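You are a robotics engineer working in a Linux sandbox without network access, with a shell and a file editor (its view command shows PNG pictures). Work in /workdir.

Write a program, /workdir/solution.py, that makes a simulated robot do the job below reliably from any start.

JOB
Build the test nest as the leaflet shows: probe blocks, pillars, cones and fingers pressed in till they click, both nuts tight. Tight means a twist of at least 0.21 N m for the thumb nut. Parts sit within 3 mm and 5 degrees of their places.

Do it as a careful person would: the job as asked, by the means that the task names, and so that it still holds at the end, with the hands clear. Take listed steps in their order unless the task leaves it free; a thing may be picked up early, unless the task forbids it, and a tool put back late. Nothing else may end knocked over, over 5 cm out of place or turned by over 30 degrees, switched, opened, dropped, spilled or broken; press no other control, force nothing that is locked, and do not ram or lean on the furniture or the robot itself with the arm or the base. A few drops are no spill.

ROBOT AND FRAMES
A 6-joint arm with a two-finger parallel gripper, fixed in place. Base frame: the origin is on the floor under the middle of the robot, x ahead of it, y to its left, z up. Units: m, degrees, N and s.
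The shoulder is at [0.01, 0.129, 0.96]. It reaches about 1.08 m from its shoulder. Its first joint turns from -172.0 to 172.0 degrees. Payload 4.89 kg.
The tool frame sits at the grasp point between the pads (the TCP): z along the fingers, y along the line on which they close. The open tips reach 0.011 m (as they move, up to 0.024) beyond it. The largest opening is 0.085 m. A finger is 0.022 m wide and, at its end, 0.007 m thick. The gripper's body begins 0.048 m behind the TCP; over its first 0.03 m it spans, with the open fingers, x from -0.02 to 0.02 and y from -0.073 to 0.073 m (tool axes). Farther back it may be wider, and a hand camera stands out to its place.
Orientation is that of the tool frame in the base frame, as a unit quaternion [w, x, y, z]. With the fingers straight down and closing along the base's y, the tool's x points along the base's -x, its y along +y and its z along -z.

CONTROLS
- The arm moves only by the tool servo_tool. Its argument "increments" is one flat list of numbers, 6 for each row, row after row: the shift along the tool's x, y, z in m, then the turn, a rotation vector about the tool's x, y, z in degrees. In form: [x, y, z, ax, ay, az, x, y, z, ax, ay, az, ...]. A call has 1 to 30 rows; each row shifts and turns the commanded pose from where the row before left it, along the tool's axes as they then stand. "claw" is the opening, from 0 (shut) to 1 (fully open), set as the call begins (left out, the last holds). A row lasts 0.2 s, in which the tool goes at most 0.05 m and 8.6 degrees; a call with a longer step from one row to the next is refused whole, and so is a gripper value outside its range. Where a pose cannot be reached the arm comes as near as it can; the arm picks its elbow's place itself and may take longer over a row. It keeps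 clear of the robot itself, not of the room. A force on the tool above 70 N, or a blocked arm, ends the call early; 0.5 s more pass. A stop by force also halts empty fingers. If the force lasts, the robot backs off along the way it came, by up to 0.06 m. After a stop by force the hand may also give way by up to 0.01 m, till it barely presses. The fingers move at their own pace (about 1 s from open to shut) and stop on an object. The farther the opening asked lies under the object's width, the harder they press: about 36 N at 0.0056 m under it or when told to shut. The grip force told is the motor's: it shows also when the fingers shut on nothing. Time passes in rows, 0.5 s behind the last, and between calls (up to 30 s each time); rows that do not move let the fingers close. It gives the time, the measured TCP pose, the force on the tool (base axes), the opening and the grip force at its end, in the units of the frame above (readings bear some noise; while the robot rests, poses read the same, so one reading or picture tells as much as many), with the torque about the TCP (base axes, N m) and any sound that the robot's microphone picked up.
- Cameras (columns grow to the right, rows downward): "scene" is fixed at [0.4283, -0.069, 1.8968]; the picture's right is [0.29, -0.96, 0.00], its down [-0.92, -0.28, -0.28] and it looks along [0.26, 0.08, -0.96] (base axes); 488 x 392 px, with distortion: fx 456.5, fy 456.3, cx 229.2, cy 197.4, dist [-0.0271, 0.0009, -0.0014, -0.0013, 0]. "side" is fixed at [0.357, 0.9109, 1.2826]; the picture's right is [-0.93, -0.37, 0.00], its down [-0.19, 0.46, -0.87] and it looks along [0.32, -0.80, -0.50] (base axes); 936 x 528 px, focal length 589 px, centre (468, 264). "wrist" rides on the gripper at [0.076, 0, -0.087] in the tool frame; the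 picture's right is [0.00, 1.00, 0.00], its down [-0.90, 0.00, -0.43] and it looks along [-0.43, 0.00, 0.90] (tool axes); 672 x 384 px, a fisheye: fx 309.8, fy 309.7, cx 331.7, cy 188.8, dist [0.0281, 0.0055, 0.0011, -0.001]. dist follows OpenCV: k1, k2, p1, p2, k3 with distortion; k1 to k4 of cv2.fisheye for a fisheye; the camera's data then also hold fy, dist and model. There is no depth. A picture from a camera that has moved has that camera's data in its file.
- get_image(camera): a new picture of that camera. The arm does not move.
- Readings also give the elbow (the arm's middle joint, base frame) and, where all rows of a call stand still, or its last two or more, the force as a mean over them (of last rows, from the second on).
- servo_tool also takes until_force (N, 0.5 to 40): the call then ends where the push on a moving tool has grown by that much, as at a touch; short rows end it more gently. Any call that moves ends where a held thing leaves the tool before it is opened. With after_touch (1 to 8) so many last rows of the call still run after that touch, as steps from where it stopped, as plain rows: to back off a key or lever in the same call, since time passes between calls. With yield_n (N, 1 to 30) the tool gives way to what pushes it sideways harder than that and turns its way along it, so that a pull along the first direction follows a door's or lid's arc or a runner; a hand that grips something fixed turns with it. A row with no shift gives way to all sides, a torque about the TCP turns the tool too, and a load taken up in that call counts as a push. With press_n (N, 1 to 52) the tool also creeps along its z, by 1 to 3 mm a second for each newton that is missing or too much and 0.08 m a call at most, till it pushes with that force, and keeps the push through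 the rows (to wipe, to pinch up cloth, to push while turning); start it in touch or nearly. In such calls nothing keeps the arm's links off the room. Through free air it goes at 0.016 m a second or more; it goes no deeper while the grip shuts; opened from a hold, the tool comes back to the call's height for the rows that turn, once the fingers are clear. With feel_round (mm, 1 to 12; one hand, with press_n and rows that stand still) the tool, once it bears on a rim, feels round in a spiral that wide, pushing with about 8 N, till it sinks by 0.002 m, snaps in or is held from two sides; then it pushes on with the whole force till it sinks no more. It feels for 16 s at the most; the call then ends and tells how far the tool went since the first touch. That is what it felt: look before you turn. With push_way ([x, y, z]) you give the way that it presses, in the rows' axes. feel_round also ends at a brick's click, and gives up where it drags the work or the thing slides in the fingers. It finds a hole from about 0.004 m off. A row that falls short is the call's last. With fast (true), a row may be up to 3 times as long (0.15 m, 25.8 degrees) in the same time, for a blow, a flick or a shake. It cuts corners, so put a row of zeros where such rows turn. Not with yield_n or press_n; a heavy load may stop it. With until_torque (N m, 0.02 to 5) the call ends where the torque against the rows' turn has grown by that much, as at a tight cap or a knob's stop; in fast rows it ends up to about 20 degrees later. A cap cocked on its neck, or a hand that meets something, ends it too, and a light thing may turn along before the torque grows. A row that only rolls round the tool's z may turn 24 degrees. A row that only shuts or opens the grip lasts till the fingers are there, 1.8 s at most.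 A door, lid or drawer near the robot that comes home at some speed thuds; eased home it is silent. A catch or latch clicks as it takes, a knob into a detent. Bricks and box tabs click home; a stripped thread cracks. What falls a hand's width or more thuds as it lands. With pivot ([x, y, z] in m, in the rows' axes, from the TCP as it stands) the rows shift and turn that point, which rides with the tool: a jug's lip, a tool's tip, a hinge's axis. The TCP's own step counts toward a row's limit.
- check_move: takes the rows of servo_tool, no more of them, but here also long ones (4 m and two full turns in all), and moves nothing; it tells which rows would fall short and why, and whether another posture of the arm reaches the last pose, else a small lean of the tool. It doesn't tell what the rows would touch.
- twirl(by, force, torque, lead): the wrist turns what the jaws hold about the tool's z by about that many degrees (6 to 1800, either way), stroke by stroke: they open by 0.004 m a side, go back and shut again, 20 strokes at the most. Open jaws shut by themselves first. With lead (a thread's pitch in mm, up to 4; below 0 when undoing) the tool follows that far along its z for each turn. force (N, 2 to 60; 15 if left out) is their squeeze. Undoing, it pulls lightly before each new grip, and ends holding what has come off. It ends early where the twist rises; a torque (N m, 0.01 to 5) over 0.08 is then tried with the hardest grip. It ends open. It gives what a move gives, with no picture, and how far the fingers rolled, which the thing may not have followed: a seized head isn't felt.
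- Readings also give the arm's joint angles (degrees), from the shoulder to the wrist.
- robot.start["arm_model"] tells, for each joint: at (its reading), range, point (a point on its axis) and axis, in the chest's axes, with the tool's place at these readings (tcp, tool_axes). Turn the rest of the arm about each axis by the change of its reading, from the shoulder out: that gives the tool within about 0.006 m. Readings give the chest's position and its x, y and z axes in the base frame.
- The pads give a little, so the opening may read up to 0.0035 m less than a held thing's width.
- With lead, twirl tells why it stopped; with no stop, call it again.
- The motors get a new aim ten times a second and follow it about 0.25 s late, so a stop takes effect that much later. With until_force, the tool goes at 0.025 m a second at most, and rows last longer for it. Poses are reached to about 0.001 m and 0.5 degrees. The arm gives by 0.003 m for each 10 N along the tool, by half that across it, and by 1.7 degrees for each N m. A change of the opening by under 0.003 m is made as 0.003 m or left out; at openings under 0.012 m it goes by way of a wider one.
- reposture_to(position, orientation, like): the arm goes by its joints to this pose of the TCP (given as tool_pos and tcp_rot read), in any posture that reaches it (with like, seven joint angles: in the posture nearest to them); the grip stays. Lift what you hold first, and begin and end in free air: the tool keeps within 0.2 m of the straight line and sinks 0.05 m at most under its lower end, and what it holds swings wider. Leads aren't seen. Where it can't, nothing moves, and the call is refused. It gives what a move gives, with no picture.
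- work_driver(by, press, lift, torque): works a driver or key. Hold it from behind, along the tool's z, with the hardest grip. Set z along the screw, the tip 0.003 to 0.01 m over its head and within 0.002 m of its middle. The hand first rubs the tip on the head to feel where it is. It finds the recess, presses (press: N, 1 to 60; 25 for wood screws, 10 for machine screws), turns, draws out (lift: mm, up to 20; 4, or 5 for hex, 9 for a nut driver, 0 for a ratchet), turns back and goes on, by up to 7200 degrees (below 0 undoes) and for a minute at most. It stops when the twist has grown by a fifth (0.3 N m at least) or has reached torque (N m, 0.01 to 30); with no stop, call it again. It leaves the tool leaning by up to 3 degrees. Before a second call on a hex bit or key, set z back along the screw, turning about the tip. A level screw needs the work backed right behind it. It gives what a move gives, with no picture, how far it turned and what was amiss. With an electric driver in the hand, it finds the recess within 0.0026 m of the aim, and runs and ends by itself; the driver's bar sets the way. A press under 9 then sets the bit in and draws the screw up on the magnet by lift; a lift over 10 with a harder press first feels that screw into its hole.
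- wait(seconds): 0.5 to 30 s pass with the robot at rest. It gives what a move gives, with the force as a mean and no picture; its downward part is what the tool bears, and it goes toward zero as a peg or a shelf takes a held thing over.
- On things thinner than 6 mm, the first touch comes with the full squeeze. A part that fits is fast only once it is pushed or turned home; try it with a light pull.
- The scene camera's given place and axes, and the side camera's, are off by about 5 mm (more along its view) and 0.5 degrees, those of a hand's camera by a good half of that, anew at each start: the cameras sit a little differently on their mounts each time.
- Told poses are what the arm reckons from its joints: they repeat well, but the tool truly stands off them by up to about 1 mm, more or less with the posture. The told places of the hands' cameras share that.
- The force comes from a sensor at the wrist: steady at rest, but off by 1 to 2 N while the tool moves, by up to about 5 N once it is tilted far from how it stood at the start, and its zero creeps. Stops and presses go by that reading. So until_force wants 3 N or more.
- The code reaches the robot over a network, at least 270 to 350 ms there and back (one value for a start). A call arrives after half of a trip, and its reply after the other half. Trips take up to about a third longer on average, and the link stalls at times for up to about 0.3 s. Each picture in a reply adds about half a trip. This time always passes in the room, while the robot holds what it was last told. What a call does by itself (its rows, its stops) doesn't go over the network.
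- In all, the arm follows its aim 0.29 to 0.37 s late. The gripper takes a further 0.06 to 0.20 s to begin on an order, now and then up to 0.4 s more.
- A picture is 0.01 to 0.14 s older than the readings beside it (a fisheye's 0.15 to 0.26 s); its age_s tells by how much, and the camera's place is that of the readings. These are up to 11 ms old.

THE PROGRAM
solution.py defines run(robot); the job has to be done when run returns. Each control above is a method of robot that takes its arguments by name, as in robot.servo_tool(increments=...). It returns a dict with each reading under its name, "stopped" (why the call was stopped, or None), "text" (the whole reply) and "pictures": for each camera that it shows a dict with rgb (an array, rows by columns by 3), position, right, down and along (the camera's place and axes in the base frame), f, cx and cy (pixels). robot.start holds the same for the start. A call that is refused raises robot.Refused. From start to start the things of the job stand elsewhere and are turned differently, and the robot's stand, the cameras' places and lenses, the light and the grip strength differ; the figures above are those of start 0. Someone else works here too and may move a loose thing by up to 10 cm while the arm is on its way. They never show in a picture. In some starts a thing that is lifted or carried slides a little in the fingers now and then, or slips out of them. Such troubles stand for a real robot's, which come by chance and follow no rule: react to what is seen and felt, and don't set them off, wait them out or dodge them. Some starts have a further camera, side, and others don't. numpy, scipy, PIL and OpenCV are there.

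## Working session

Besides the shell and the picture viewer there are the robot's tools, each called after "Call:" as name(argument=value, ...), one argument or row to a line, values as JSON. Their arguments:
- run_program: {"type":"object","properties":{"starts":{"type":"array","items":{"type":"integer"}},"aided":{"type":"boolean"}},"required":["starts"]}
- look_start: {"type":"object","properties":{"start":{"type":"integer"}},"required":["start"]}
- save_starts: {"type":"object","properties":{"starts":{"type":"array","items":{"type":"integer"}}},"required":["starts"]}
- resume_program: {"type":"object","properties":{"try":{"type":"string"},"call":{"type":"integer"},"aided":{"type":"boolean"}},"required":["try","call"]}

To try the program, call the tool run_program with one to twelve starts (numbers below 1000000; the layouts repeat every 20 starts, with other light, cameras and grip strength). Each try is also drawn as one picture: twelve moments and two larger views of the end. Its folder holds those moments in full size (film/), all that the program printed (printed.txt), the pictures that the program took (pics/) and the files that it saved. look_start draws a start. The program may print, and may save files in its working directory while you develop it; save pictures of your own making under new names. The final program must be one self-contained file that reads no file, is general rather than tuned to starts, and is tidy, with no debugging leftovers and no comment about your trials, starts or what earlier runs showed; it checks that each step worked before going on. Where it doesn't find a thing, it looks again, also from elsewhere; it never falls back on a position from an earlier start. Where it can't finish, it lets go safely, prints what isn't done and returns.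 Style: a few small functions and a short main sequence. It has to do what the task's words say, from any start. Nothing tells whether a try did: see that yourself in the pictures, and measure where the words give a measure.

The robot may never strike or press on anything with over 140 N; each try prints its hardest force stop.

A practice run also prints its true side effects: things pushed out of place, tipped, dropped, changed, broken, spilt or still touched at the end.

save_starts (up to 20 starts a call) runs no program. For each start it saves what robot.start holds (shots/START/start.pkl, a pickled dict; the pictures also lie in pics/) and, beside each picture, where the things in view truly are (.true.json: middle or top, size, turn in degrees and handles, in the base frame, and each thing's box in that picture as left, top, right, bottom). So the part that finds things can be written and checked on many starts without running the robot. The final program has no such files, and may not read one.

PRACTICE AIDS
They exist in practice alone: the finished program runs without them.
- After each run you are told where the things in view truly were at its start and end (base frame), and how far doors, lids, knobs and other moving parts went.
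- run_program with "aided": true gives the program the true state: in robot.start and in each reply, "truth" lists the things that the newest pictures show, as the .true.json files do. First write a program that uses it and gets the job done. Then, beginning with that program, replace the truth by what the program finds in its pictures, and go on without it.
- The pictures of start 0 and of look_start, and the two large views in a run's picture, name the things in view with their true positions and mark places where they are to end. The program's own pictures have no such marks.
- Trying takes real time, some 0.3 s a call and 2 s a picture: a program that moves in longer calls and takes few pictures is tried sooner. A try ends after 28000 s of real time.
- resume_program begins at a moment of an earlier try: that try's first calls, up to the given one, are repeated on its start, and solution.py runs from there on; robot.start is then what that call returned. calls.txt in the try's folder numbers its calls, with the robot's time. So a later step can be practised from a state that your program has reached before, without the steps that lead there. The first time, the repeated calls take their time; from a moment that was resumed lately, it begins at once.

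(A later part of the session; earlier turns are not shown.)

```bash
cd /workdir; ls; ls src; wc -l src/*; cat src/a_geometry.py src/b_hand.py src/b_parts.py
```

```text
ba.py
cam.py
close.py
data
dev.py
lib0.py
mont.py
mos.py
o1.txt
o2.txt
pics
runs
shots
solution.py
src
start0
sub.py
t1.py
t2.py
t3.py
t4.py
t5.py
t6.py
tools.py
v
a_geometry.py
b_hand.py
b_parts.py
c_vision.py
d_find.py
   79 src/a_geometry.py
   20 src/b_hand.py
  102 src/b_parts.py
  209 src/c_vision.py
  169 src/d_find.py
  579 total
"""Build the test nest: find each part with the hand camera, fit it, and check that it sits.

Lengths are in mm, angles in degrees, poses are 4 x 4 matrices in the robot's base frame.
"""
from dataclasses import dataclass, field
from itertools import islice, product

import cv2
import numpy as np
from numpy.linalg import inv, norm
from scipy import ndimage
from scipy.spatial import ConvexHull
from scipy.spatial.transform import Rotation

X, Y, Z = np.eye(3)
TABLE = 740.0


# ------------------------------------------------------------------ geometry

def pose(rotation=np.eye(3), place=(0, 0, 0)):
    T = np.eye(4)
    T[:3, :3], T[:3, 3] = rotation, place
    return T


def shift(x=0, y=0, z=0):
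    return pose(place=(x, y, z))


def turn(axis, angle):
    return twist(np.r_[0, 0, 0, axis * angle])


def twist(v):
    """The pose of a shift v[:3] and a rotation vector v[3:]."""
    return pose(cv2.Rodrigues(np.radians(np.asarray(v[3:], float)))[0], v[:3])


def between(A, B):
    """The shift and rotation vector that lead from A to B, along A's axes."""
    D = inv(A) @ B
    return np.r_[D[:3, 3], Rotation.from_matrix(D[:3, :3]).as_rotvec(degrees=True)]


def placed(T, points):
    return np.asarray(points, float) @ T[:3, :3].T + T[:3, 3]


def unit(v):
    return v / (norm(v, axis=-1, keepdims=True) + 1e-12)


def angle(a, b):
    return np.degrees(np.arccos(np.clip(unit(a) @ unit(b), -1, 1)))


def aligned(T, own_axis, direction, about=(0, 0, 0)):
    """T turned the shortest way, about a point of its own, so that own_axis points in a direction."""
    now = T[:3, :3] @ own_axis
    R = turn(unit(np.cross(now, direction)), angle(now, direction))[:3, :3] @ T[:3, :3]
    return pose(R, placed(T, about) - R @ about)


def disc(r, z, x=0, y=0):
    a = np.linspace(0, 2 * np.pi, 20, endpoint=False)
    return np.c_[x + r * np.cos(a), y + r * np.sin(a), np.full(20, z)]


def rod(r, z0, z1, x=0, y=0):
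    return np.r_[disc(r, z0, x, y), disc(r, z1, x, y)]


def tile(length, width, z, x=0, y=0):
    return np.array([(1, 1, 0), (-1, 1, 0), (-1, -1, 0), (1, -1, 0)]) * (length / 2, width / 2, 0) + (x, y, z)


def box(length, width, z0, z1, x=0, y=0):
    return np.r_[tile(length, width, z0, x, y), tile(length, width, z1, x, y)]


# ------------------------------------------------------------------ the hand's shape

CAMERA = pose(np.array([[0, 1, 0], [-0.903, 0, -0.4297], [-0.4297, 0, 0.903]]).T, (76, 0, -87))


def tip(opening):
    """How far the finger tips reach beyond the TCP."""
    return np.sqrt(57.15 ** 2 - (opening / 2 - 6) ** 2) - 33.35


def finger_solids(opening):
    """Convex pieces of both fingers, in the tool frame."""
    inner, end = opening / 2, tip(opening)
    outer = 64 + 12 * opening / 85
    finger = [box(22, 6.5, end - 6, end, 0, inner + 3.25),
              box(22, 12, end - 38, end - 6, 0, inner + 6),
              np.r_[tile(36, 24, end - 41, 0, inner + 12), tile(36, outer - 12, -62, 0, outer / 2 + 6)]]
    return finger + [solid * (1, -1, 1) for solid in finger]


# ------------------------------------------------------------------ the parts

@dataclass(eq=False)
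class Stance:
    """A way to rest on a top at z = 0, and the marks that then show: (shade, convex shape), the plainest first."""
    rest: np.ndarray
    marks: list


@dataclass(eq=False)
class Kind:
    """A kind of thing. Its origin lies on the face that it sits on in the nest, z points up."""
    name: str
    solids: list                               # convex pieces, the body first
    stances: list
    count: int = 1
    large: bool = False
    spots: list = field(default_factory=list)  # (shade, points) that tell which way round it lies

    @property
    def middle(self):
        return (self.solids[0].min(axis=0) + self.solids[0].max(axis=0)) / 2


@dataclass(eq=False)
class Thing:
    kind: Kind
    marks: list
    pose: np.ndarray
    score: float = 1
    seated: bool = False

    @property
    def middle(self):
        return placed(self.pose, self.kind.middle)


def holes(radius, z, places):
    return [('hole', disc(radius, z, x, y)) for x, y in places]


def on_side(radius):
    return shift(z=radius) @ turn(X, 90)


def large_kind(name, solids, height, marks):
    return Kind(name, solids, [Stance(shift(z=height), marks)], large=True)


def block_kind(name, shade, length, width, pitch):
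    body, probes = box(length, width, 0, 21), box(length - 6, width - 6, 21, 31)
    row = np.linspace(5 - length / 2, length / 2 - 5, 12)
    return Kind(name + ' block', [body, probes] + [rod(2.3, -10, 0, x) for x in (-pitch / 2, pitch / 2)],
                [Stance(rest, [(shade, body)]) for rest in (on_side(width / 2), shift())],
                spots=[('olive', [(x, y, 26.5) for x in row]) for y in (4.5 - width / 2, width / 2 - 4.5)])


def pin_kind(name, shade, solids, radius, count):
    marks = [(shade, solid) for solid in solids]
    return Kind(name, solids, [Stance(on_side(radius), marks), Stance(shift(), marks)], count)


RODS = [(-97.6, 0), (97.6, 0)]
PILLAR_HOLES = [(-78, 58), (78, 58), (-78, -58), (78, -58)]
BLOCK_HOLES = [(-40, 28), (-40, 8), (26, 22), (42, 22), (-16, -28), (16, -28)]
CONE_HOLES = [(-40, 61.5), (-69, 30), (40, -61.5), (69, -30)]
FINGER_HOLES = [(-35, 0), (35, 0)]
HOLDER_HOLES = list(product((-75, -25, 25, 75), (-100, -40)))
KNOBS = [rod(9, 8, 30, 92, 50), rod(9, 8, 30, -92, -50)]
WINDOWS = [tile(43.5, 15, 8, 0, -28), tile(17.5, 29.5, 8, -40, 18), tile(29, 21, 8, 34, 22)]
HOLDER_SHAPE = [box(220, 260, -15, 0), box(100, 30, 0, 42, 0, 107)]
LEAN = turn(X, 60)

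BASE = large_kind('base', [box(230, 160, -21, 0)] + [rod(4, 0, 98, *p) for p in RODS], 21,
                  [('dark', box(230, 160, -21, 0))] + holes(2.85, 0, PILLAR_HOLES) + holes(2.35, 0, BLOCK_HOLES))
HOLDER = large_kind('holder', HOLDER_SHAPE, 15, [('dark', s) for s in HOLDER_SHAPE] + holes(3.3, 0, HOLDER_HOLES))
LEAFLET = large_kind('leaflet', [placed(LEAN, box(426, 302, -4, 2, 0, 150)), box(426, 400, 0, 6, 0, 200)], 2,
                     [('dark', placed(LEAN, tile(91, 63, 0, 151.5, 46))),
                      ('white', placed(LEAN, tile(420, 297, 0, 0, 148.5)))])
CARRIER = large_kind('carrier plate', [box(220, 146, 0, 8)] + KNOBS, 16,
                     [('gold', tile(220, 146, 8))] + holes(4.2, 8, RODS) + holes(2.35, 8, CONE_HOLES)
                     + [('hole', knob) for knob in KNOBS] + [('pale', window) for window in WINDOWS])
BOARD = large_kind('board', [box(125, 110, 0, 1.6), box(26, 18, 0, 17, -11.3, 30), box(27, 20, 0, 15, -2.4, 11),
                             box(22, 15, 0, 13, 31, 41), box(112, 98, 0, 9)], 16,
                   [('green', np.r_[tile(125, 90, 1.6), tile(105, 110, 1.6)]), ('lime', box(22, 15, 2, 11, 31, 41)),
                    ('gold', box(9, 18, 2, 13, -11.3, 10.5)), ('gold', box(9, 18, 2, 13, 6.5, 12)),
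                    ('white', box(10, 25, 2, 8, -50.5, -19))])
BAR_TOP = [('olive', tile(226, 30, 12))] + holes(4.2, 12, RODS) + holes(2.9, 12, FINGER_HOLES)
BAR_EDGE = [('olive', box(226, 30, 0, 12))] + BAR_TOP[1:] + [(s, c * (1, -1, 0)) for s, c in BAR_TOP[1:]]
BAR = Kind('press bar', [box(226, 30, 0, 12)],
           [Stance(shift(z=16), BAR_TOP), Stance(shift(), BAR_TOP), Stance(on_side(15), BAR_EDGE)], large=True)
RED = block_kind('red', 'red', 32, 20, 20)
BLUE = block_kind('blue', 'blue', 46, 18, 32)
YELLOW = block_kind('yellow', 'gold', 32, 24, 16)
PILLAR = pin_kind('pillar', 'gold', [rod(7, 0, 25), np.r_[rod(2.75, -7, 0), disc(1.2, -9.4)]], 7, 4)
CONE = pin_kind('cone', 'white', [np.r_[rod(6, 0, 10), disc(2, 20)], np.r_[rod(2.4, -4.5, 0), disc(1, -6.6)]], 6, 4)
SLEEVE = Kind('sleeve', [rod(10, 0, 40)], [Stance(shift(), [('hole', disc(4.3, 40)), ('white', disc(10, 40))]),
                                           Stance(on_side(10), [('white', rod(10, 0, 40))])], 2)
NUT = Kind('thumb nut', [rod(15, 0, 12)], [Stance(shift(), [('orange', rod(15, 0, 12)), ('hole', disc(4.2, 12))])], 2)
FINGER = Kind('finger', [rod(8, 0, 12), rod(3, -50, 0)], [Stance(shift(), [('white', rod(8, 0, 12))])], 2)
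```

```bash
cd /workdir; cat src/c_vision.py src/d_find.py
```

```text
# ------------------------------------------------------------------ pictures

SHADES = {  # weights of red, green and blue that make a colour stand out
    'red': (1.2, -2, .8), 'blue': (-1.5, 0, 1.5), 'gold': (.7, .7, -1.4), 'orange': (1, 0, -1),
    'olive': (0, 2, -2), 'green': (-1.5, 3, -1.5), 'lime': (-1, 1, 0), 'pale': (-.5, -.5, 1),
    'white': (.3, .5, 1.2), 'dark': (-.33, -.33, -.33), 'hole': (-.33, -.33, -.33)}


@dataclass
class Lens:
    """What is learnt about the hand camera: the error of its mount and its colour cast."""
    mount: np.ndarray = field(default_factory=lambda: np.eye(4))
    tint: np.ndarray = field(default_factory=lambda: np.ones(3))


class View:
    """A picture of the hand camera, with the fingers masked out."""

    def __init__(self, picture, lens, opening):
        self.rgb, self.lens, self.shades = picture['rgb'], lens, {}
        axes = np.array([picture['right'], picture['down'], picture['along']]).T
        self.told = pose(Rotation.from_matrix(axes).as_matrix(), 1000 * np.array(picture['position']))
        self.focal = np.array([picture['f'], picture['fy']])
        self.middle = np.array([picture['cx'], picture['cy']])
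        self.bend = np.r_[picture['dist'][::-1], 1]
        self.free = np.zeros(self.rgb.shape[:2], np.uint8)
        self.free[4:-4, 4:-4] = 1
        for solid in finger_solids(opening):
            corners = self.pixels(placed(self.told @ inv(CAMERA), solid))
            cv2.fillConvexPoly(self.free, cv2.convexHull(corners.round().astype(np.int32)), 0)
        self.free = cv2.erode(self.free, np.ones((5, 5)))

    @property
    def pose(self):
        return self.told @ self.lens.mount

    def pixels(self, points):
        q = placed(inv(self.pose), points)
        r = np.hypot(q[..., 0], q[..., 1]) + 1e-9
        a = np.arctan2(r, q[..., 2])
        return q[..., :2] * (a * np.polyval(self.bend, a * a) / r)[..., None] * self.focal + self.middle

    def shows(self, uv):
        return sample(self.free, uv) > 0

    def shade(self, name):
        """How strongly each pixel has a colour, or for 'light' how bright its surroundings are."""
        if name not in self.shades:
            rgb = self.rgb / np.float32(self.lens.tint)
            if name == 'light':
                self.shades[name] = cv2.GaussianBlur(rgb.max(axis=2), (0, 0), 2.5) + 15
            else:
                self.shades[name] = cv2.GaussianBlur(rgb @ np.float32(SHADES[name]), (0, 0), 0.7)
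        return self.shades[name]


def sample(image, uv):
    """The image's values at an array of places, 0 outside it."""
    flat = np.float32(uv).reshape(-1, 2)
    grid = np.resize(flat, (len(flat) // 512 + 1, 512, 2))
    values = cv2.remap(image, grid, None, cv2.INTER_LINEAR)
    return values.reshape(-1, *image.shape[2:])[:len(flat)].reshape(*uv.shape[:-1], *image.shape[2:])


# ------------------------------------------------------------------ fitting outlines

def rim(corners):
    """The silhouette of a convex shape given in camera axes: its corners in order, or None if unseen."""
    if corners[:, 2].min() < 10:
        return None
    if is_flat(corners):
        facing = unit(np.cross(corners[1] - corners[0], corners[2] - corners[1])) @ unit(corners.mean(axis=0))
        if facing > -0.2:
            return None
    return corners[cv2.convexHull(np.float32(corners[:, :2] / corners[:, 2:]), returnPoints=False).ravel()]


def is_flat(corners):
    return abs((corners - corners[0]) @ unit(np.cross(corners[1] - corners[0], corners[2] - corners[1]))).max() < 1e-3


def covered(loop, points):
    a, p = loop[:, :2] / loop[:, 2:], points[:, :2] / points[:, 2:]
    side, to = unit(np.roll(a, -1, axis=0) - a), p[:, None] - a
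    return (side[:, 0] * to[..., 1] - side[:, 1] * to[..., 0] > -0.003).all(axis=1)


def outline(marks, T, view, ground=None):
    """Points along the visible outlines of a thing at pose T: {shade: (points, pixels, outward normals)}."""
    to_camera = inv(view.pose) @ T
    loops = [(shade, rim(placed(to_camera, corners)), is_flat(corners)) for shade, corners in marks]
    loops = [entry for entry in loops if entry[1] is not None]
    found = {}
    for shade, loop, _ in loops:
        closed = np.r_[loop, loop[:1]]
        run = np.r_[0, np.cumsum(norm(np.diff(closed[:, :2] / closed[:, 2:], axis=0), axis=1))]
        count = int(np.clip(run[-1] * view.focal[0] / 2, 12, 70))
        at = (np.arange(count) + 0.5) * run[-1] / count
        edge = np.searchsorted(run, at) - 1
        along = closed[edge + 1] - closed[edge]
        points = closed[edge] + along * ((at - run[edge]) / (run[edge + 1] - run[edge]))[:, None]
        keep = np.ones(count, bool)
        for other_shade, other, flat in loops:
            if other is not loop and other_shade == shade and not flat:
                keep &= ~covered(other, points)
        found.setdefault(shade, []).append(np.stack([points, points + 0.1 * unit(along)])[:, keep])
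    for shade, pairs in found.items():
        points, ahead = placed(view.pose, np.concatenate(pairs, axis=1))
        uv = view.pixels(points)
        normal = unit(view.pixels(ahead) - uv)[:, ::-1] * (1, -1)
        keep = view.shows(uv)
        if ground is not None:
            keep &= ground.in_sight(points, view.pose[:3, 3])
        found[shade] = points[keep], uv[keep], normal[keep]
    return {shade: entry for shade, entry in found.items() if len(entry[0])}


def edge_strength(view, shade, uv, normal):
    """From 0 to 1, how clearly the shade falls off along the normals at these pixels."""
    image, across = view.shade(shade), normal[..., ::-1] * (1, -1)
    fall = sample(image, uv - normal) - sample(image, uv + normal)
    skew = abs(sample(image, uv - across) - sample(image, uv + across))
    contrast = np.maximum(fall - skew, 0) / (sample(view.shade('light'), uv) + 1)
    return contrast ** 2 / (contrast ** 2 + 0.07 ** 2)


def edge_offsets(view, shade, uv, normal, reach):
    """How far along each normal the picture has its edge, and how clear that edge is."""
    steps = np.arange(-reach - 1, reach + 1.1, 0.5)
    profile = sample(view.shade(shade), uv[:, None] + steps[:, None] * normal[:, None])
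    fall, steps = profile[:, :-2] - profile[:, 2:], steps[1:-1]
    peak = (fall[:, 1:-1] >= fall[:, :-2]) & (fall[:, 1:-1] > fall[:, 2:])
    best = 1 + np.argmax(peak * fall[:, 1:-1] / (1 + (steps[1:-1] / reach) ** 2), axis=1)
    rows = np.arange(len(uv))
    left, top, right = (fall[rows, best + k] for k in (-1, 0, 1))
    offset = steps[best] + np.clip(0.25 * (right - left) / (2 * top - left - right + 1e-6), -0.25, 0.25)
    return offset, peak[rows, best - 1] * edge_strength(view, shade, uv + offset[:, None] * normal, normal)


def leverage(frame, points, pull):
    """How pixels respond when the points shift and turn along the axes of a frame."""
    R = frame[:3, :3]
    return np.c_[pull @ R, np.radians(np.cross(points - frame[:3, 3], pull) @ R)]


def fit(marks, T, views, slack, reach=4, ground=None, frame=None, mount_slack=None):
    """Refine a pose so that the marks' outlines lie on the pictures' edges.

    slack tells how far it may shift and turn along the axes of frame (the room's, if none is given).
    With mount_slack the camera's mount is refined along with it.
    """
    frame = pose(place=T[:3, 3]) if frame is None else frame
    prior = np.r_[slack, np.zeros(6) if mount_slack is None else mount_slack]
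    stiffness, state = np.diag(1 / (prior ** 2 + 1e-10)), np.zeros(12)
    start, lens = inv(frame) @ T, views[0].lens
    mount = lens.mount
    for span in np.maximum(reach * np.array([1, 1, 0.7, 0.5, 0.3, 0.2]), 1.5):
        rows = []
        for view in views:
            for shade, (points, uv, normal) in outline(marks, T, view, ground).items():
                pull = np.stack([((view.pixels(points + 0.1 * d) - uv) * normal).sum(axis=1) for d in (X, Y, Z)], 1) * 10
                rows.append(np.c_[leverage(frame @ twist(state[:6]), points, pull), -leverage(view.pose, points, pull),
                                  np.transpose(edge_offsets(view, shade, uv, normal, span))])
        if not rows:
            break
        rows = np.concatenate(rows)
        J, offset, clarity, step = rows[:, :12], rows[:, 12], rows[:, 13], np.zeros(12)
        for scale in (span, span / 2, span / 3, span / 3):
            weighted = J.T * (0.6 * clarity / (1 + ((offset - J @ step) / scale) ** 2) ** 2)
            step = np.linalg.solve(weighted @ J + stiffness, weighted @ offset - stiffness @ state)
        state += step
        T = frame @ twist(state[:6]) @ start
        if mount_slack is not None:
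            lens.mount = mount @ twist(state[6:])
    return T


def agreement(marks, T, views, ground=None):
    """From 0 to 1, how much of the marks' outlines the pictures bear out."""
    strengths = [edge_strength(view, shade, uv, normal) for view in views
                 for shade, (_, uv, normal) in outline(marks, T, view, ground).items()]
    return sum(s.sum() for s in strengths) / (sum(map(len, strengths)) + 5)


def slide(marks, T, views, shifts):
    """The shift of a pose that the pictures bear out best: (agreement, pose)."""
    total, count = np.zeros(len(shifts)), 5
    middle = placed(T, marks[0][1].mean(axis=0))
    for view in views:
        moves = view.pixels(middle + shifts) - view.pixels(middle)
        for shade, (_, uv, normal) in outline(marks, T, view).items():
            total += edge_strength(view, shade, uv[::2] + moves[:, None], normal[::2]).sum(axis=1)
            count += len(uv[::2])
    return total.max() / count, shift(*shifts[total.argmax()]) @ T


def tinge(kind, T, views):
    """From 0 to 1, how well a kind's telling spots have their shade, in the worst view that shows them."""
    shares = []
    for view in views if kind.spots else []:
        to_camera = inv(view.pose) @ T
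        body = rim(placed(to_camera, kind.solids[0]))
        shown = [(shade, view.pixels(placed(T, points))) for shade, points in kind.spots
                 if body is not None and covered(body, placed(to_camera, points)).mean() < 0.5]
        shares.append(max((np.clip(sample(view.shade(shade), uv) / (sample(view.shade('light'), uv) + 1), 0, 0.5).mean() * 2
                           for shade, uv in shown), default=np.nan))
    return np.nanmean(shares) if np.isfinite(shares).any() else 0.2 * bool(kind.spots)


# ------------------------------------------------------------------ what stands on the table

class Ground:
    """The height of the table and of the things on it, on a grid of 1 mm."""
    CORNER, SIZE = np.array([200, -800]), np.array([1050, 1650])

    def __init__(self, things, clutter=()):
        height = np.full(self.SIZE, TABLE, np.float32)
        for x, y in self.cells(np.reshape(clutter, (-1, 3))):
            height[x - 2:x + 3, y - 2:y + 3] = TABLE + 16
        self.heights = {0: height}
        for thing in things:
            for solid in thing.kind.solids:
                self.add(placed(thing.pose, solid))

    def cells(self, points):
        return np.clip((points[..., :2] - self.CORNER).round().astype(int), 0, self.SIZE - 1)

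    def add(self, corners):
        cells = self.cells(corners)
        low, high = cells.min(axis=0), cells.max(axis=0) + 1
        inside = np.zeros(high - low, np.uint8)
        cv2.fillConvexPoly(inside, cv2.convexHull(np.int32(cells - low)[:, ::-1].copy()), 1)
        x, y = np.nonzero(inside) + low[:, None]
        top = np.full(len(x), corners[:, 2].max())
        for a, b, c, d in ConvexHull(corners).equations:
            if c > 0.4:
                top = np.minimum(top, -(a * (x + self.CORNER[0]) + b * (y + self.CORNER[1]) + d) / c)
        self.heights[0][x, y] = np.maximum(self.heights[0][x, y], top)

    def at(self, points, spread=0):
        """The greatest height within spread of each point."""
        if spread not in self.heights:
            kernel = cv2.getStructuringElement(cv2.MORPH_ELLIPSE, (2 * spread + 1,) * 2)
            self.heights[spread] = cv2.dilate(self.heights[0], kernel)
        cells = self.cells(points)
        return self.heights[spread][cells[..., 0], cells[..., 1]]

    def clearance(self, points, spread):
        return (points[:, 2] - self.at(points, spread)).min()

    def in_sight(self, points, eye):
        rays = points[:, None] + np.arange(6, 100, 4)[:, None] * unit(eye - points)[:, None]
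        return (rays[..., 2] > self.at(rays) - 1).all(axis=1)


# ------------------------------------------------------------------ finding things in pictures

def mosaic(views, ground, lift, step, lean):
    """A map of what lies that high over the ground, the table's colour as 1, and its cells' places.

    Each cell comes from the view that sees it most nearly from above, or with lean from the robot's side.
    """
    xs, ys = np.arange(300, 1120, step), np.arange(-720, 760, step)
    places = np.stack(np.broadcast_arrays(xs[:, None], ys, 0), axis=-1).astype(np.float32)
    places[..., 2] = ground.at(places) + lift
    image, slant = np.ones(places.shape, np.float32), np.full(places.shape[:2], 1.0)
    for view in views:
        x, y, height = view.pose[:3, 3] - (0, 0, TABLE)
        here = np.hypot(xs[:, None] - x - lean * height, ys - y) / height
        cells = here < slant
        uv = view.pixels(places[cells])
        cells[cells.copy()] = shown = view.shows(uv)
        white = np.percentile(view.rgb[40:230, 100:570].mean(axis=2), 70) * view.lens.tint
        image[cells], slant[cells] = sample(view.rgb, uv[shown]) / white, here[cells]
    return image, places


def patches(image, shade, shapes, step):
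    """Where a mosaic shows the outline of these shapes in that shade, the clearest first: (cell, yaw)."""
    values = cv2.GaussianBlur(image @ np.float32(SHADES[shade]), (0, 0), 1)
    slopes = np.gradient(values) / (cv2.GaussianBlur(image.max(axis=2), (0, 0), 2) + 0.1)
    slopes /= np.hypot(*slopes) + (0.04 if shade in ('white', 'dark') else 0.1)
    radius = norm(np.concatenate(shapes)[:, :2], axis=1).max()
    reach = int(radius / step) + 3
    best, best_yaw = np.zeros(values.shape), np.zeros(values.shape)
    for yaw in np.arange(0, 360 if len(shapes) > 1 else 180, np.clip(350 / radius, 3, 30)):
        footprint = np.zeros((8 * (2 * reach + 1),) * 2, np.float32)
        for shape in shapes:
            corners = 8 * (placed(turn(Z, yaw), shape)[:, 1::-1] / step + reach + 0.5)
            cv2.fillConvexPoly(footprint, cv2.convexHull(np.int32(corners)), 1)
        edges = np.gradient(cv2.resize(footprint, None, fx=1 / 8, fy=1 / 8, interpolation=cv2.INTER_AREA))
        response = sum(cv2.filter2D(slope, -1, edge) for slope, edge in zip(slopes, edges)) / np.hypot(*edges).sum()
        best_yaw[response > best] = yaw
        best = np.maximum(best, response)
    peaks = np.argwhere((best == ndimage.maximum_filter(best, int(min(1.4 * radius, 30) / step))) & (best > 0.15))
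    return [(cell, best_yaw[cell]) for cell in sorted(map(tuple, peaks), key=lambda cell: -best[cell])]


def nearest_views(views, point, number):
    seeing = [view for view in views if view.shows(view.pixels(point + tile(20, 20, 0))).all()]
    return sorted(seeing, key=lambda view: norm(view.pose[:3, 3] - point))[:number]


def guesses(kind, stance, place, yaws=None):
    """Things at rest with their plainest mark over a place on a top, turned in each of these ways."""
    x, y, _ = placed(stance.rest, stance.marks[0][1]).mean(axis=0)
    if yaws is None:
        yaws = [0] if is_round(kind) and stance.rest[2, 2] > 0.9 else range(0, 360, 15)
    return [Thing(kind, stance.marks, shift(*place) @ turn(Z, yaw) @ shift(-x, -y) @ stance.rest) for yaw in yaws]


def is_round(kind):
    return len(kind.solids[0]) > 8


def merit(thing, views):
    return thing.score + 0.3 * tinge(thing.kind, thing.pose, views)


def match(things, views, reach, ground=None):
    """The one of several rough guesses that, once refined, fits the pictures best."""
    kind = things[0].kind
    steps = np.arange(-reach, reach + 0.1, 2 if kind.large else 1.5)
    shifts = np.array(list(product(steps, steps, (0,) if kind.large else (0, 7, 14))))
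    for thing in things:
        thing.score, thing.pose = slide(thing.marks[:1] if kind.large else thing.marks, thing.pose, views, shifts)
    things = sorted(things, key=lambda thing: -merit(thing, views))[:4]
    slack = (10, 10, 0, 0, 0, 5) if kind in (BASE, HOLDER, LEAFLET) else (5, 5, 5, 10, 10, 10)
    if len(views) == 1:
        slack = (5, 5, 1, 1, 1, 10)
    for thing in things:
        up = thing.pose[2, :3]
        for marks, span in [(thing.marks[:1], 10)] * kind.large + [(thing.marks, 4)]:
            thing.pose = fit(marks, thing.pose, views, slack, span, ground, pose(place=thing.middle))
        thing.score = agreement(thing.marks, thing.pose, views, ground) * (angle(up, thing.pose[2, :3]) < 45)
    return max(things, key=lambda thing: merit(thing, views))


def is_afloat(thing, ground):
    """Whether a thing stands out of the top under it, as no print on that top does."""
    return thing.middle[2] - ground.at(thing.middle) > np.ptp(thing.kind.solids[0], axis=0).min() / 2 - 4


def covers(thing, point, margin=0):
    """Whether a point lies over or under the box around a thing."""
    corners = placed(thing.pose, np.concatenate(thing.kind.solids))
    return cv2.pointPolygonTest(cv2.convexHull(np.float32(corners[:, :2])), np.float32(point[:2]).tolist(), True) > -margin


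def search(kind, views, known, ground, mosaics):
    """All that looks like a kind in pictures of the whole table and is not a known thing, the likeliest first."""
    others = [thing for thing in known if kind.large or thing.kind not in (BASE, HOLDER, CARRIER, BAR)]
    found = []
    for stance in kind.stances:
        shade, first = stance.marks[0][0], placed(stance.rest, stance.marks[0][1])
        shapes = [placed(stance.rest, shape) - first.mean(axis=0) for s, shape in stance.marks if s == shade]
        setting = (24, 3, 0) if kind.large else (min(first[:, 2].mean() // 4 * 4 + 2, 40), 1.5, 0)
        if kind is LEAFLET:
            shapes, setting = [tile(91, 62, 0)], (40, 3, 0.6)
        if setting not in mosaics:
            mosaics[setting] = mosaic(views, ground, *setting)
        image, places = mosaics[setting]
        peaks = (peak for peak in patches(image, shade, shapes[:1] if kind.large else shapes, setting[1])
                 if not any(covers(thing, places[peak[0]]) for thing in others))
        for cell, yaw in islice(peaks, 8 + 3 * kind.count):
            near = nearest_views(views, places[cell], 5 if kind.large else 3)
            if not near:
                continue
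            yaws = range(-120, -59, 6) if kind is LEAFLET else (yaw, yaw + 180) if kind.large else None
            thing = match(guesses(kind, stance, places[cell] - (0, 0, setting[0]), yaws), near, 12 if kind is LEAFLET else 6)
            thing.score = merit(thing, near) * (kind.large or is_afloat(thing, ground))
            found.append(thing)
            if sum(thing.score > 0.7 for thing in found) >= kind.count:
                break
    found.sort(key=lambda thing: -thing.score)
    return [thing for i, thing in enumerate(found) if not any(covers(better, thing.middle) for better in found[:i])]
```

```bash
cd /workdir; cat lib0.py; cat dev.py; cat t1.py; cat t5.py; cat sub.py
```

```text
import numpy as np, time, pickle
from scipy.spatial.transform import Rotation as Rot

def qR(q): return Rot.from_quat([q[1],q[2],q[3],q[0]]).as_matrix()
def Rz(a): return Rot.from_euler('z',a,degrees=True).as_matrix()
def Ry(a): return Rot.from_euler('y',a,degrees=True).as_matrix()
def Rx(a): return Rot.from_euler('x',a,degrees=True).as_matrix()
DOWN=np.diag([-1.,1,-1])
np.set_printoptions(precision=4,suppress=True,linewidth=200)
LOG=[]
class A:
    def __init__(s,r):
        s.r=r; s.upd(r.start)
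    def upd(s,o):
        s.o=o; s.p=np.array(o['tool_pos']); s.R=qR(o['tcp_rot']); return o
    def show(s,tag):
        o=s.o; print(tag,'t',o['t'],'p',s.p,'F',o['wrist_force'],'T',o['ft_torque'],'open',o['opening'],o['grip_force'],o['stopped'],[l for l in o['text'].split('\n') if not l.split(':')[0] in ('t','tool_pos','tcp_rot','wrist_force','ft_torque','opening','grip_force','joint angles','elbow','chest position','chest axes',"joints allow a turn about the tool's z of")])
    def rows(s,rows,**kw):
        return s.upd(s.r.servo_tool(increments=[float(x) for r in rows for x in r],**kw))
    def go(s,p,R,step=0.04,still=0,**kw):
        p=np.array(p,float)
        rv=Rot.from_matrix(s.R.T@R).as_rotvec()
        n=int(max(1,np.ceil(np.linalg.norm(p-s.p)/step),np.ceil(np.degrees(np.linalg.norm(rv))/8)))
        rows=[];Rc=s.R.copy();d=(p-s.p)/n
        for i in range(n):
            rows.append(list(Rc.T@d)+list(np.degrees(rv/n))); Rc=Rc@Rot.from_rotvec(rv/n).as_matrix()
        rows+=[[0]*6]*still
        for i in range(0,len(rows),30):
            s.rows(rows[i:i+30],**kw)
        s.err(p,R)
    def err(s,p,R):
        s.show('go err %s %s'%(np.round((s.p-p)*1000,1),np.round(Rot.from_matrix(R.T@s.R).as_rotvec(degrees=True),2)))
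    def look(s,target,dist,yaw,pitch,**kw):
        R=Rz(yaw)@Ry(pitch)@DOWN
        cam=np.array(target)-dist*(R@np.array([-0.43,0,0.903]))
        s.go(cam-R@np.array([0.076,0,-0.087]),R,still=2,**kw)
        s.snap()
    def snap(s,cam='wrist'):
        o=s.r.get_image(camera=cam); c=o['pictures'][cam]
        LOG.append(dict(cam=cam,pic=c,o={k:v for k,v in s.o.items() if k!='pictures'},truth=o.get('truth')))
        pickle.dump(LOG,open('log.pkl','wb'))
        return c
SH=np.array([0.06,0,0.96]); Z=np.array([0,0,1.])
LIM=np.array([[-170,170],[-95,112],[2,164],[-66,273],[-170,170],[-175,175]])
def fk(q):
    q=np.radians(q); er=np.array([np.cos(q[0]),np.sin(q[0]),0]); et=np.cross(Z,er)
    el=SH+0.425*(np.sin(q[1])*er+np.cos(q[1])*Z); w1=el+0.392*(np.sin(q[1]+q[2])*er+np.cos(q[1]+q[2])*Z)
    ps=q[1]+q[2]-q[3]; u=np.cos(ps)*er-np.sin(ps)*Z; d=-np.cos(ps)*Z-np.sin(ps)*er
    W=w1+0.134*et+0.1*u; z=np.sin(q[4])*d+np.cos(q[4])*et; x=-np.cos(q[5])*u-np.sin(q[5])*np.cross(z,u)
    return W+0.242*z,np.array([x,np.cross(z,x),z]).T
def ik(p,R):
    z=R[:,2]; W=p-0.242*z-SH; q1=np.arctan2(W[1],W[0])-np.arcsin(0.134/np.hypot(W[0],W[1]))
    er=np.array([np.cos(q1),np.sin(q1),0]); et=np.cross(Z,er); q5=np.arccos(z@et); ps=np.arctan2(-z@er,-z[2])
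    u=np.cos(ps)*er-np.sin(ps)*Z; q6=np.arctan2(-R[:,0]@np.cross(z,u),-R[:,0]@u); t=W-0.1*u; r,h=t@er,t[2]
    c=(r*r+h*h-0.425**2-0.392**2)/(2*0.425*0.392)
    if abs(c)>1: return None
    q3=np.arccos(c); q2=np.arctan2(r,h)-np.arctan2(0.392*np.sin(q3),0.425+0.392*c)
    q=np.degrees([q1,q2,q3,q2+q3-ps,q5,q6])
    return q if ((q>LIM[:,0]+2)&(q<LIM[:,1]-2)).all() else None
def jgo(a,p,R,speed=1.0,**kw):
    q0=ik(a.p,a.R); q1=ik(np.array(p),R); assert q1 is not None,(p,R)
    n=1
    while True:
        P=[fk(q0+(q1-q0)*i/n) for i in range(n+1)]
        rows=[np.r_[P[i][1].T@(P[i+1][0]-P[i][0]),Rot.from_matrix(P[i][1].T@P[i+1][1]).as_rotvec(degrees=True)] for i in range(n)]
        if all(np.linalg.norm(r[:3])<0.048*speed and np.linalg.norm(r[3:])<8.4*speed for r in rows): break
        n+=1
    for i in range(0,n,30): a.rows(rows[i:i+30],**kw)
    a.err(p,R)
def tip(w): return 0.0238-0.05715+np.sqrt(0.05715**2-(w/2-0.006)**2)
def unit(a): return np.array([np.cos(np.radians(a)),np.sin(np.radians(a)),0])
def pose(R,p):
    T=np.eye(4); T[:3,:3]=R; T[:3,3]=p; return T
def frame(x,z,p): return pose(np.array([x,np.cross(z,x),z]).T,p)
def up(T,d):
    T=T.copy(); T[:3,3]+=d if np.ndim(d) else [0,0,d]; return T
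inv=np.linalg.inv
class B(A):
    def __init__(s,r):
        super().__init__(r); s.cmd=pose(s.R,s.p)
    @property
    def T(s): return pose(s.R,s.p)
    def path(s,Ts,still=0,**kw):
        rows=[]
        for T in Ts:
            D=inv(s.cmd)@T; rows.append(np.r_[D[:3,3],Rot.from_matrix(D[:3,:3]).as_rotvec(degrees=True)]); s.cmd=T
        rows+=[[0]*6]*still
        for i in range(0,len(rows),30):
            s.rows(rows[i:i+30],**kw)
            if s.o['stopped'] or 'press_n' in kw or 'yield_n' in kw: s.cmd=s.T; break
    def line(s,T,step=0.04,**kw):
        rv=Rot.from_matrix(s.cmd[:3,:3].T@T[:3,:3]).as_rotvec(); d=T[:3,3]-s.cmd[:3,3]
        n=int(max(1,np.ceil(np.linalg.norm(d)/step),np.ceil(np.degrees(np.linalg.norm(rv))/8)))
        s.path([pose(s.cmd[:3,:3]@Rot.from_rotvec(rv*i/n).as_matrix(),s.cmd[:3,3]+d*i/n) for i in range(1,n+1)],**kw)
    def joint(s,T,speed=1,**kw):
        q0=ik(s.cmd[:3,3],s.cmd[:3,:3]); q1=ik(T[:3,3],T[:3,:3]); assert q1 is not None
        n=1
        while True:
            P=[s.cmd]+[pose(*fk(q0+(q1-q0)*i/n)[::-1]) for i in range(1,n)]+[T]
            Ds=[inv(P[i])@P[i+1] for i in range(n)]
            if all(np.linalg.norm(D[:3,3])<0.048*speed and np.degrees(Rot.from_matrix(D[:3,:3]).magnitude())<8.4*speed for D in Ds): break
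            n+=1
        if speed>1: kw['fast']=True
        s.path(P[1:],**kw)
    def fine(s,T,n=3,tol=0.00025):
        for i in range(n):
            e=T[:3,3]-s.p
            if np.linalg.norm(e)<tol: break
            s.line(up(pose(T[:3,:3],s.cmd[:3,3]),e))
    def grip(s,w):
        s.rows([[0]*6],claw=w/0.085); s.show('grip')
    def touch(s,d,f=4,step=0.002,**kw):
        s.line(up(s.cmd,d),step=step,until_force=f,**kw)
def lying_grasp(theta,w,r,s2,clear=0.001,flip=False):
    """tool pose in the part's frame: z axis, x up when lying"""
    t=np.radians(theta); n=np.array([1.,0,0]); a=Z
    z=-(np.cos(t)*n+np.sin(t)*a); x=np.cos(t)*a-np.sin(t)*n
    c2=s2*a+(clear-r+0.022*np.sin(t))*n
    return frame(-x if flip else x,z,c2+0.011*x-tip(w)*z)
import pickle,json,glob,sys,time
exec(''.join(open(f).read() for f in sorted(glob.glob('/workdir/src/[a-y]_*.py'))))
np.set_printoptions(precision=2,suppress=True,linewidth=220)
TRUTH=json.load(open('/workdir/data/truth.json'))
def load(n,lens=None):
    L=pickle.load(open(f'/workdir/data/{n}.pkl','rb')); lens=lens or Lens()
    V=[]
    for l in L:
        v=View(l['pic'],lens,l['o']['opening']*1000); v.tag=l.get('tag',''); V.append(v)
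    return V
def truth(n,name): return [t for t in TRUTH[str(n)] if name in t['name']]
def draw(view,items,centre=None,half=60,size=360,text=''):
    if centre is None: im=view.rgb.copy(); s=1; o=np.zeros(2)
    else:
        c=view.pixels(np.array(centre)).round().astype(int); o=c-half; s=size/(2*half)
        c=np.clip(c,-50,720)
        im=np.pad(view.rgb,((500,500),(500,500),(0,0)))[c[1]-half+500:c[1]+half+500,c[0]-half+500:c[0]+half+500]
        im=cv2.resize(im,(size,size),interpolation=cv2.INTER_CUBIC)
    for marks,T in items:
        for sh,(P,uv,n) in outline(marks,T,view).items():
            e=edge_strength(view,sh,uv,n)
            for p,k in zip((uv-o+.5)*s-.5,e): cv2.circle(im,tuple((p*16).astype(int)),16,(0,255,0) if k>.5 else (255,0,255),-1,cv2.LINE_AA,4)
    cv2.putText(im,text,(4,16),0,.5,(255,255,0),2);cv2.putText(im,text,(4,16),0,.5,(0,0,0),1)
    return im
def sheet(ims,cols,out='/workdir/v/a.jpg'):
    ims=list(ims)
    while len(ims)%cols: ims.append(ims[0]*0)
    cv2.imwrite(out,np.vstack([np.hstack(ims[i:i+cols]) for i in range(0,len(ims),cols)])[:,:,::-1],[1,90])
MOUNTS=pickle.load(open('/workdir/data/mounts.pkl','rb'))
def loadc(n): return load(n,Lens(MOUNTS[n]))
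def closeups(V,name): return [(v,1000*np.array(eval(v.tag[v.tag.index('['):]))) for v in V if name in v.tag and '[' in v.tag]
def patch(view,T,w,h,res):
    u=(np.arange(int(w/res))+.5)*res-w/2; v=h/2-(np.arange(int(h/res))+.5)*res
    P=placed(T,np.stack(np.broadcast_arrays(u[None],v[:,None],0),-1))
    return cv2.remap(view.rgb,np.float32(view.pixels(P)),None,cv2.INTER_CUBIC)
def grid(im,res,step=5):
    im=np.ascontiguousarray(im); h,w=im.shape[:2]
    for i in range(-60,61):
        for j in range(-60,61):
            x,y=int(w/2+i*step/res),int(h/2-j*step/res)
            if 0<=x<w and 0<=y<h: cv2.circle(im,(x,y),2 if i==0 or j==0 else 1,(255,0,255),-1)
    return im
KINDS={k.name:k for k in (HOLDER,BASE,CARRIER,BOARD,LEAFLET,BAR,RED,BLUE,YELLOW,NUT,PILLAR,SLEEVE,FINGER,CONE)}
def loadk(n): return [Thing(KINDS[a],KINDS[a].stances[i].marks,T,s) for a,i,T,s in pickle.load(open(f'/workdir/data/k{n}.pkl','rb'))]
def loads(n):
    V=loadc(n); S=[v for v in V if v.tag=='survey']
    t=np.median([np.percentile(v.rgb[40:230,100:570],70,axis=(0,1)) for v in S],0); V[0].lens.tint=t/t.mean()
    return V,S
def topview(S,things,g=None,step=1.1):
    im,P=mosaic(S,g or Ground([t for t in things if t.kind.large and t.kind is not LEAFLET]),8,step,0); im=np.ascontiguousarray(np.clip(im[::-1,::-1]*190,0,255).astype(np.uint8))
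    for t in things:
        for s in t.kind.solids:
            c=placed(t.pose,s); uv=np.c_[P[0,-1,1]-c[:,1],P[-1,0,0]-c[:,0]]/step
            cv2.polylines(im,[cv2.convexHull(np.int32(uv*16))],True,(255,0,255),1,cv2.LINE_AA,4)
        cv2.putText(im,'%s%.0f'%(t.kind.name[:2],t.score*100),tuple(np.int32(uv.max(0))),0,.45,(200,0,0),1,cv2.LINE_AA)
    return im
exec(open('dev.py').read())
PIL=[(78,58),(-78,58),(-78,-58),(78,-58)]; BH=[(-40,28),(-40,8),(26,22),(42,22),(-16,-28),(16,-28)]
holes=[('dark',disc(2.85,21,*p)) for p in PIL]+[('dark',disc(2.35,21,*p)) for p in BH]
body=[('dark',box(230,160,0,21))]
ims=[];M={}
for n in range(20):
    V=load(n); C=[v for v in V if v.tag=='calib']; t=truth(n,'base')[0]
    T=shift(t['centre'][0]*1000+2,t['centre'][1]*1000-2,740)@turn(Z,t['yaw']+1)
    t0=time.time()
    T=fit(body,T,C,(10,10,0,0,0,5),10,mount_slack=(3,3,0,.1,.1,.1))
    a=agreement(holes,T,C)
    T=fit(holes,T,C,(3,3,0,0,0,1),4,mount_slack=(3,3,3,.4,.4,.4))
    T=fit(holes,T,C,(3,3,3,0,0,1),2,mount_slack=(3,3,3,.4,.4,.4))
    print(n,np.round(a,2),np.round(agreement(holes,T,C),2),np.round(agreement(body,T,C),2),T[:3,3]-[t['centre'][0]*1000,t['centre'][1]*1000,740],np.round(between(turn(Z,t['yaw']),T)[5],2),between(np.eye(4),V[0].lens.mount),round(time.time()-t0,2))
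    M[n]=V[0].lens.mount
    if n in(10,):
        for v in C:
            im=draw(v,[(holes+body,T)]); im[v.free==0]=im[v.free==0]*.7+(60,0,0); ims.append(im)
sheet(ims,2); pickle.dump(M,open('data/mounts.pkl','wb'))
exec(open('dev.py').read())
NM={BASE:'base',CARRIER:'carrier',BOARD:'board',BAR:'bar',RED:'red',BLUE:'blue',YELLOW:'yellow',PILLAR:'pillar',CONE:'cone',SLEEVE:'sleeve'}
for n in map(int,sys.argv[1:]):
    V=loadc(n); S=[v for v in V if v.tag=='survey']; t0=time.time()
    t=np.median([np.percentile(v.rgb[40:230,100:570],70,axis=(0,1)) for v in S],0); V[0].lens.tint=t/t.mean()
    mos={}; print(n,end=': '); known=[]; g=Ground([])
    for k in (HOLDER,BASE,CARRIER,BOARD,LEAFLET,BAR,RED,BLUE,NUT,YELLOW,PILLAR,SLEEVE,FINGER,CONE):
        if k is RED: g=Ground([t for t in known if t.kind is not LEAFLET])
        f=search(k,S,known,g,mos); known+=f[:k.count]
        s=''
        for b in f[:k.count]:
            s+=' %.0f'%(100*b.score)
            if k in NM and truth(n,NM[k]):
                t=min(truth(n,NM[k]),key=lambda t:norm(b.middle[:2]-1000*np.array(t['centre'][:2]))); A=np.concatenate(k.solids); d=norm(placed(b.pose,(A.min(0)+A.max(0))/2)[:2]-1000*np.array(t['centre'][:2]))
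                tl=angle(b.pose[:3,2],Z)-t['tilt']
                if d>6: s+='!'
                elif abs(tl)>8: s+='t%.0f'%tl
        if k.large and f[0].score>.65 and '!' not in s and 't' not in s: continue
        print(k.name[:4]+s+'/%.0f'%(100*max([x.score for x in f[k.count:]],default=0)),end=' | ')
    print('%.0fs'%(time.time()-t0),flush=True)
    pickle.dump([(t.kind.name,[i for i,s in enumerate(t.kind.stances) if s.marks is t.marks][0],t.pose,t.score) for t in known],open(f'data/k{n}.pkl','wb'))
def sub(f,a,b):
    f='/workdir/src/'+f if not f.startswith('/') else f
    s=open(f).read(); assert s.count(a)>=1,a; open(f,'w').write(s.replace(a,b))
def cut(f,a,b,new):
    f='/workdir/src/'+f if not f.startswith('/') else f
    s=open(f).read(); i=s.index(a); j=s.index(b,i) if b else len(s); open(f,'w').write(s[:i]+new+s[j:])
```

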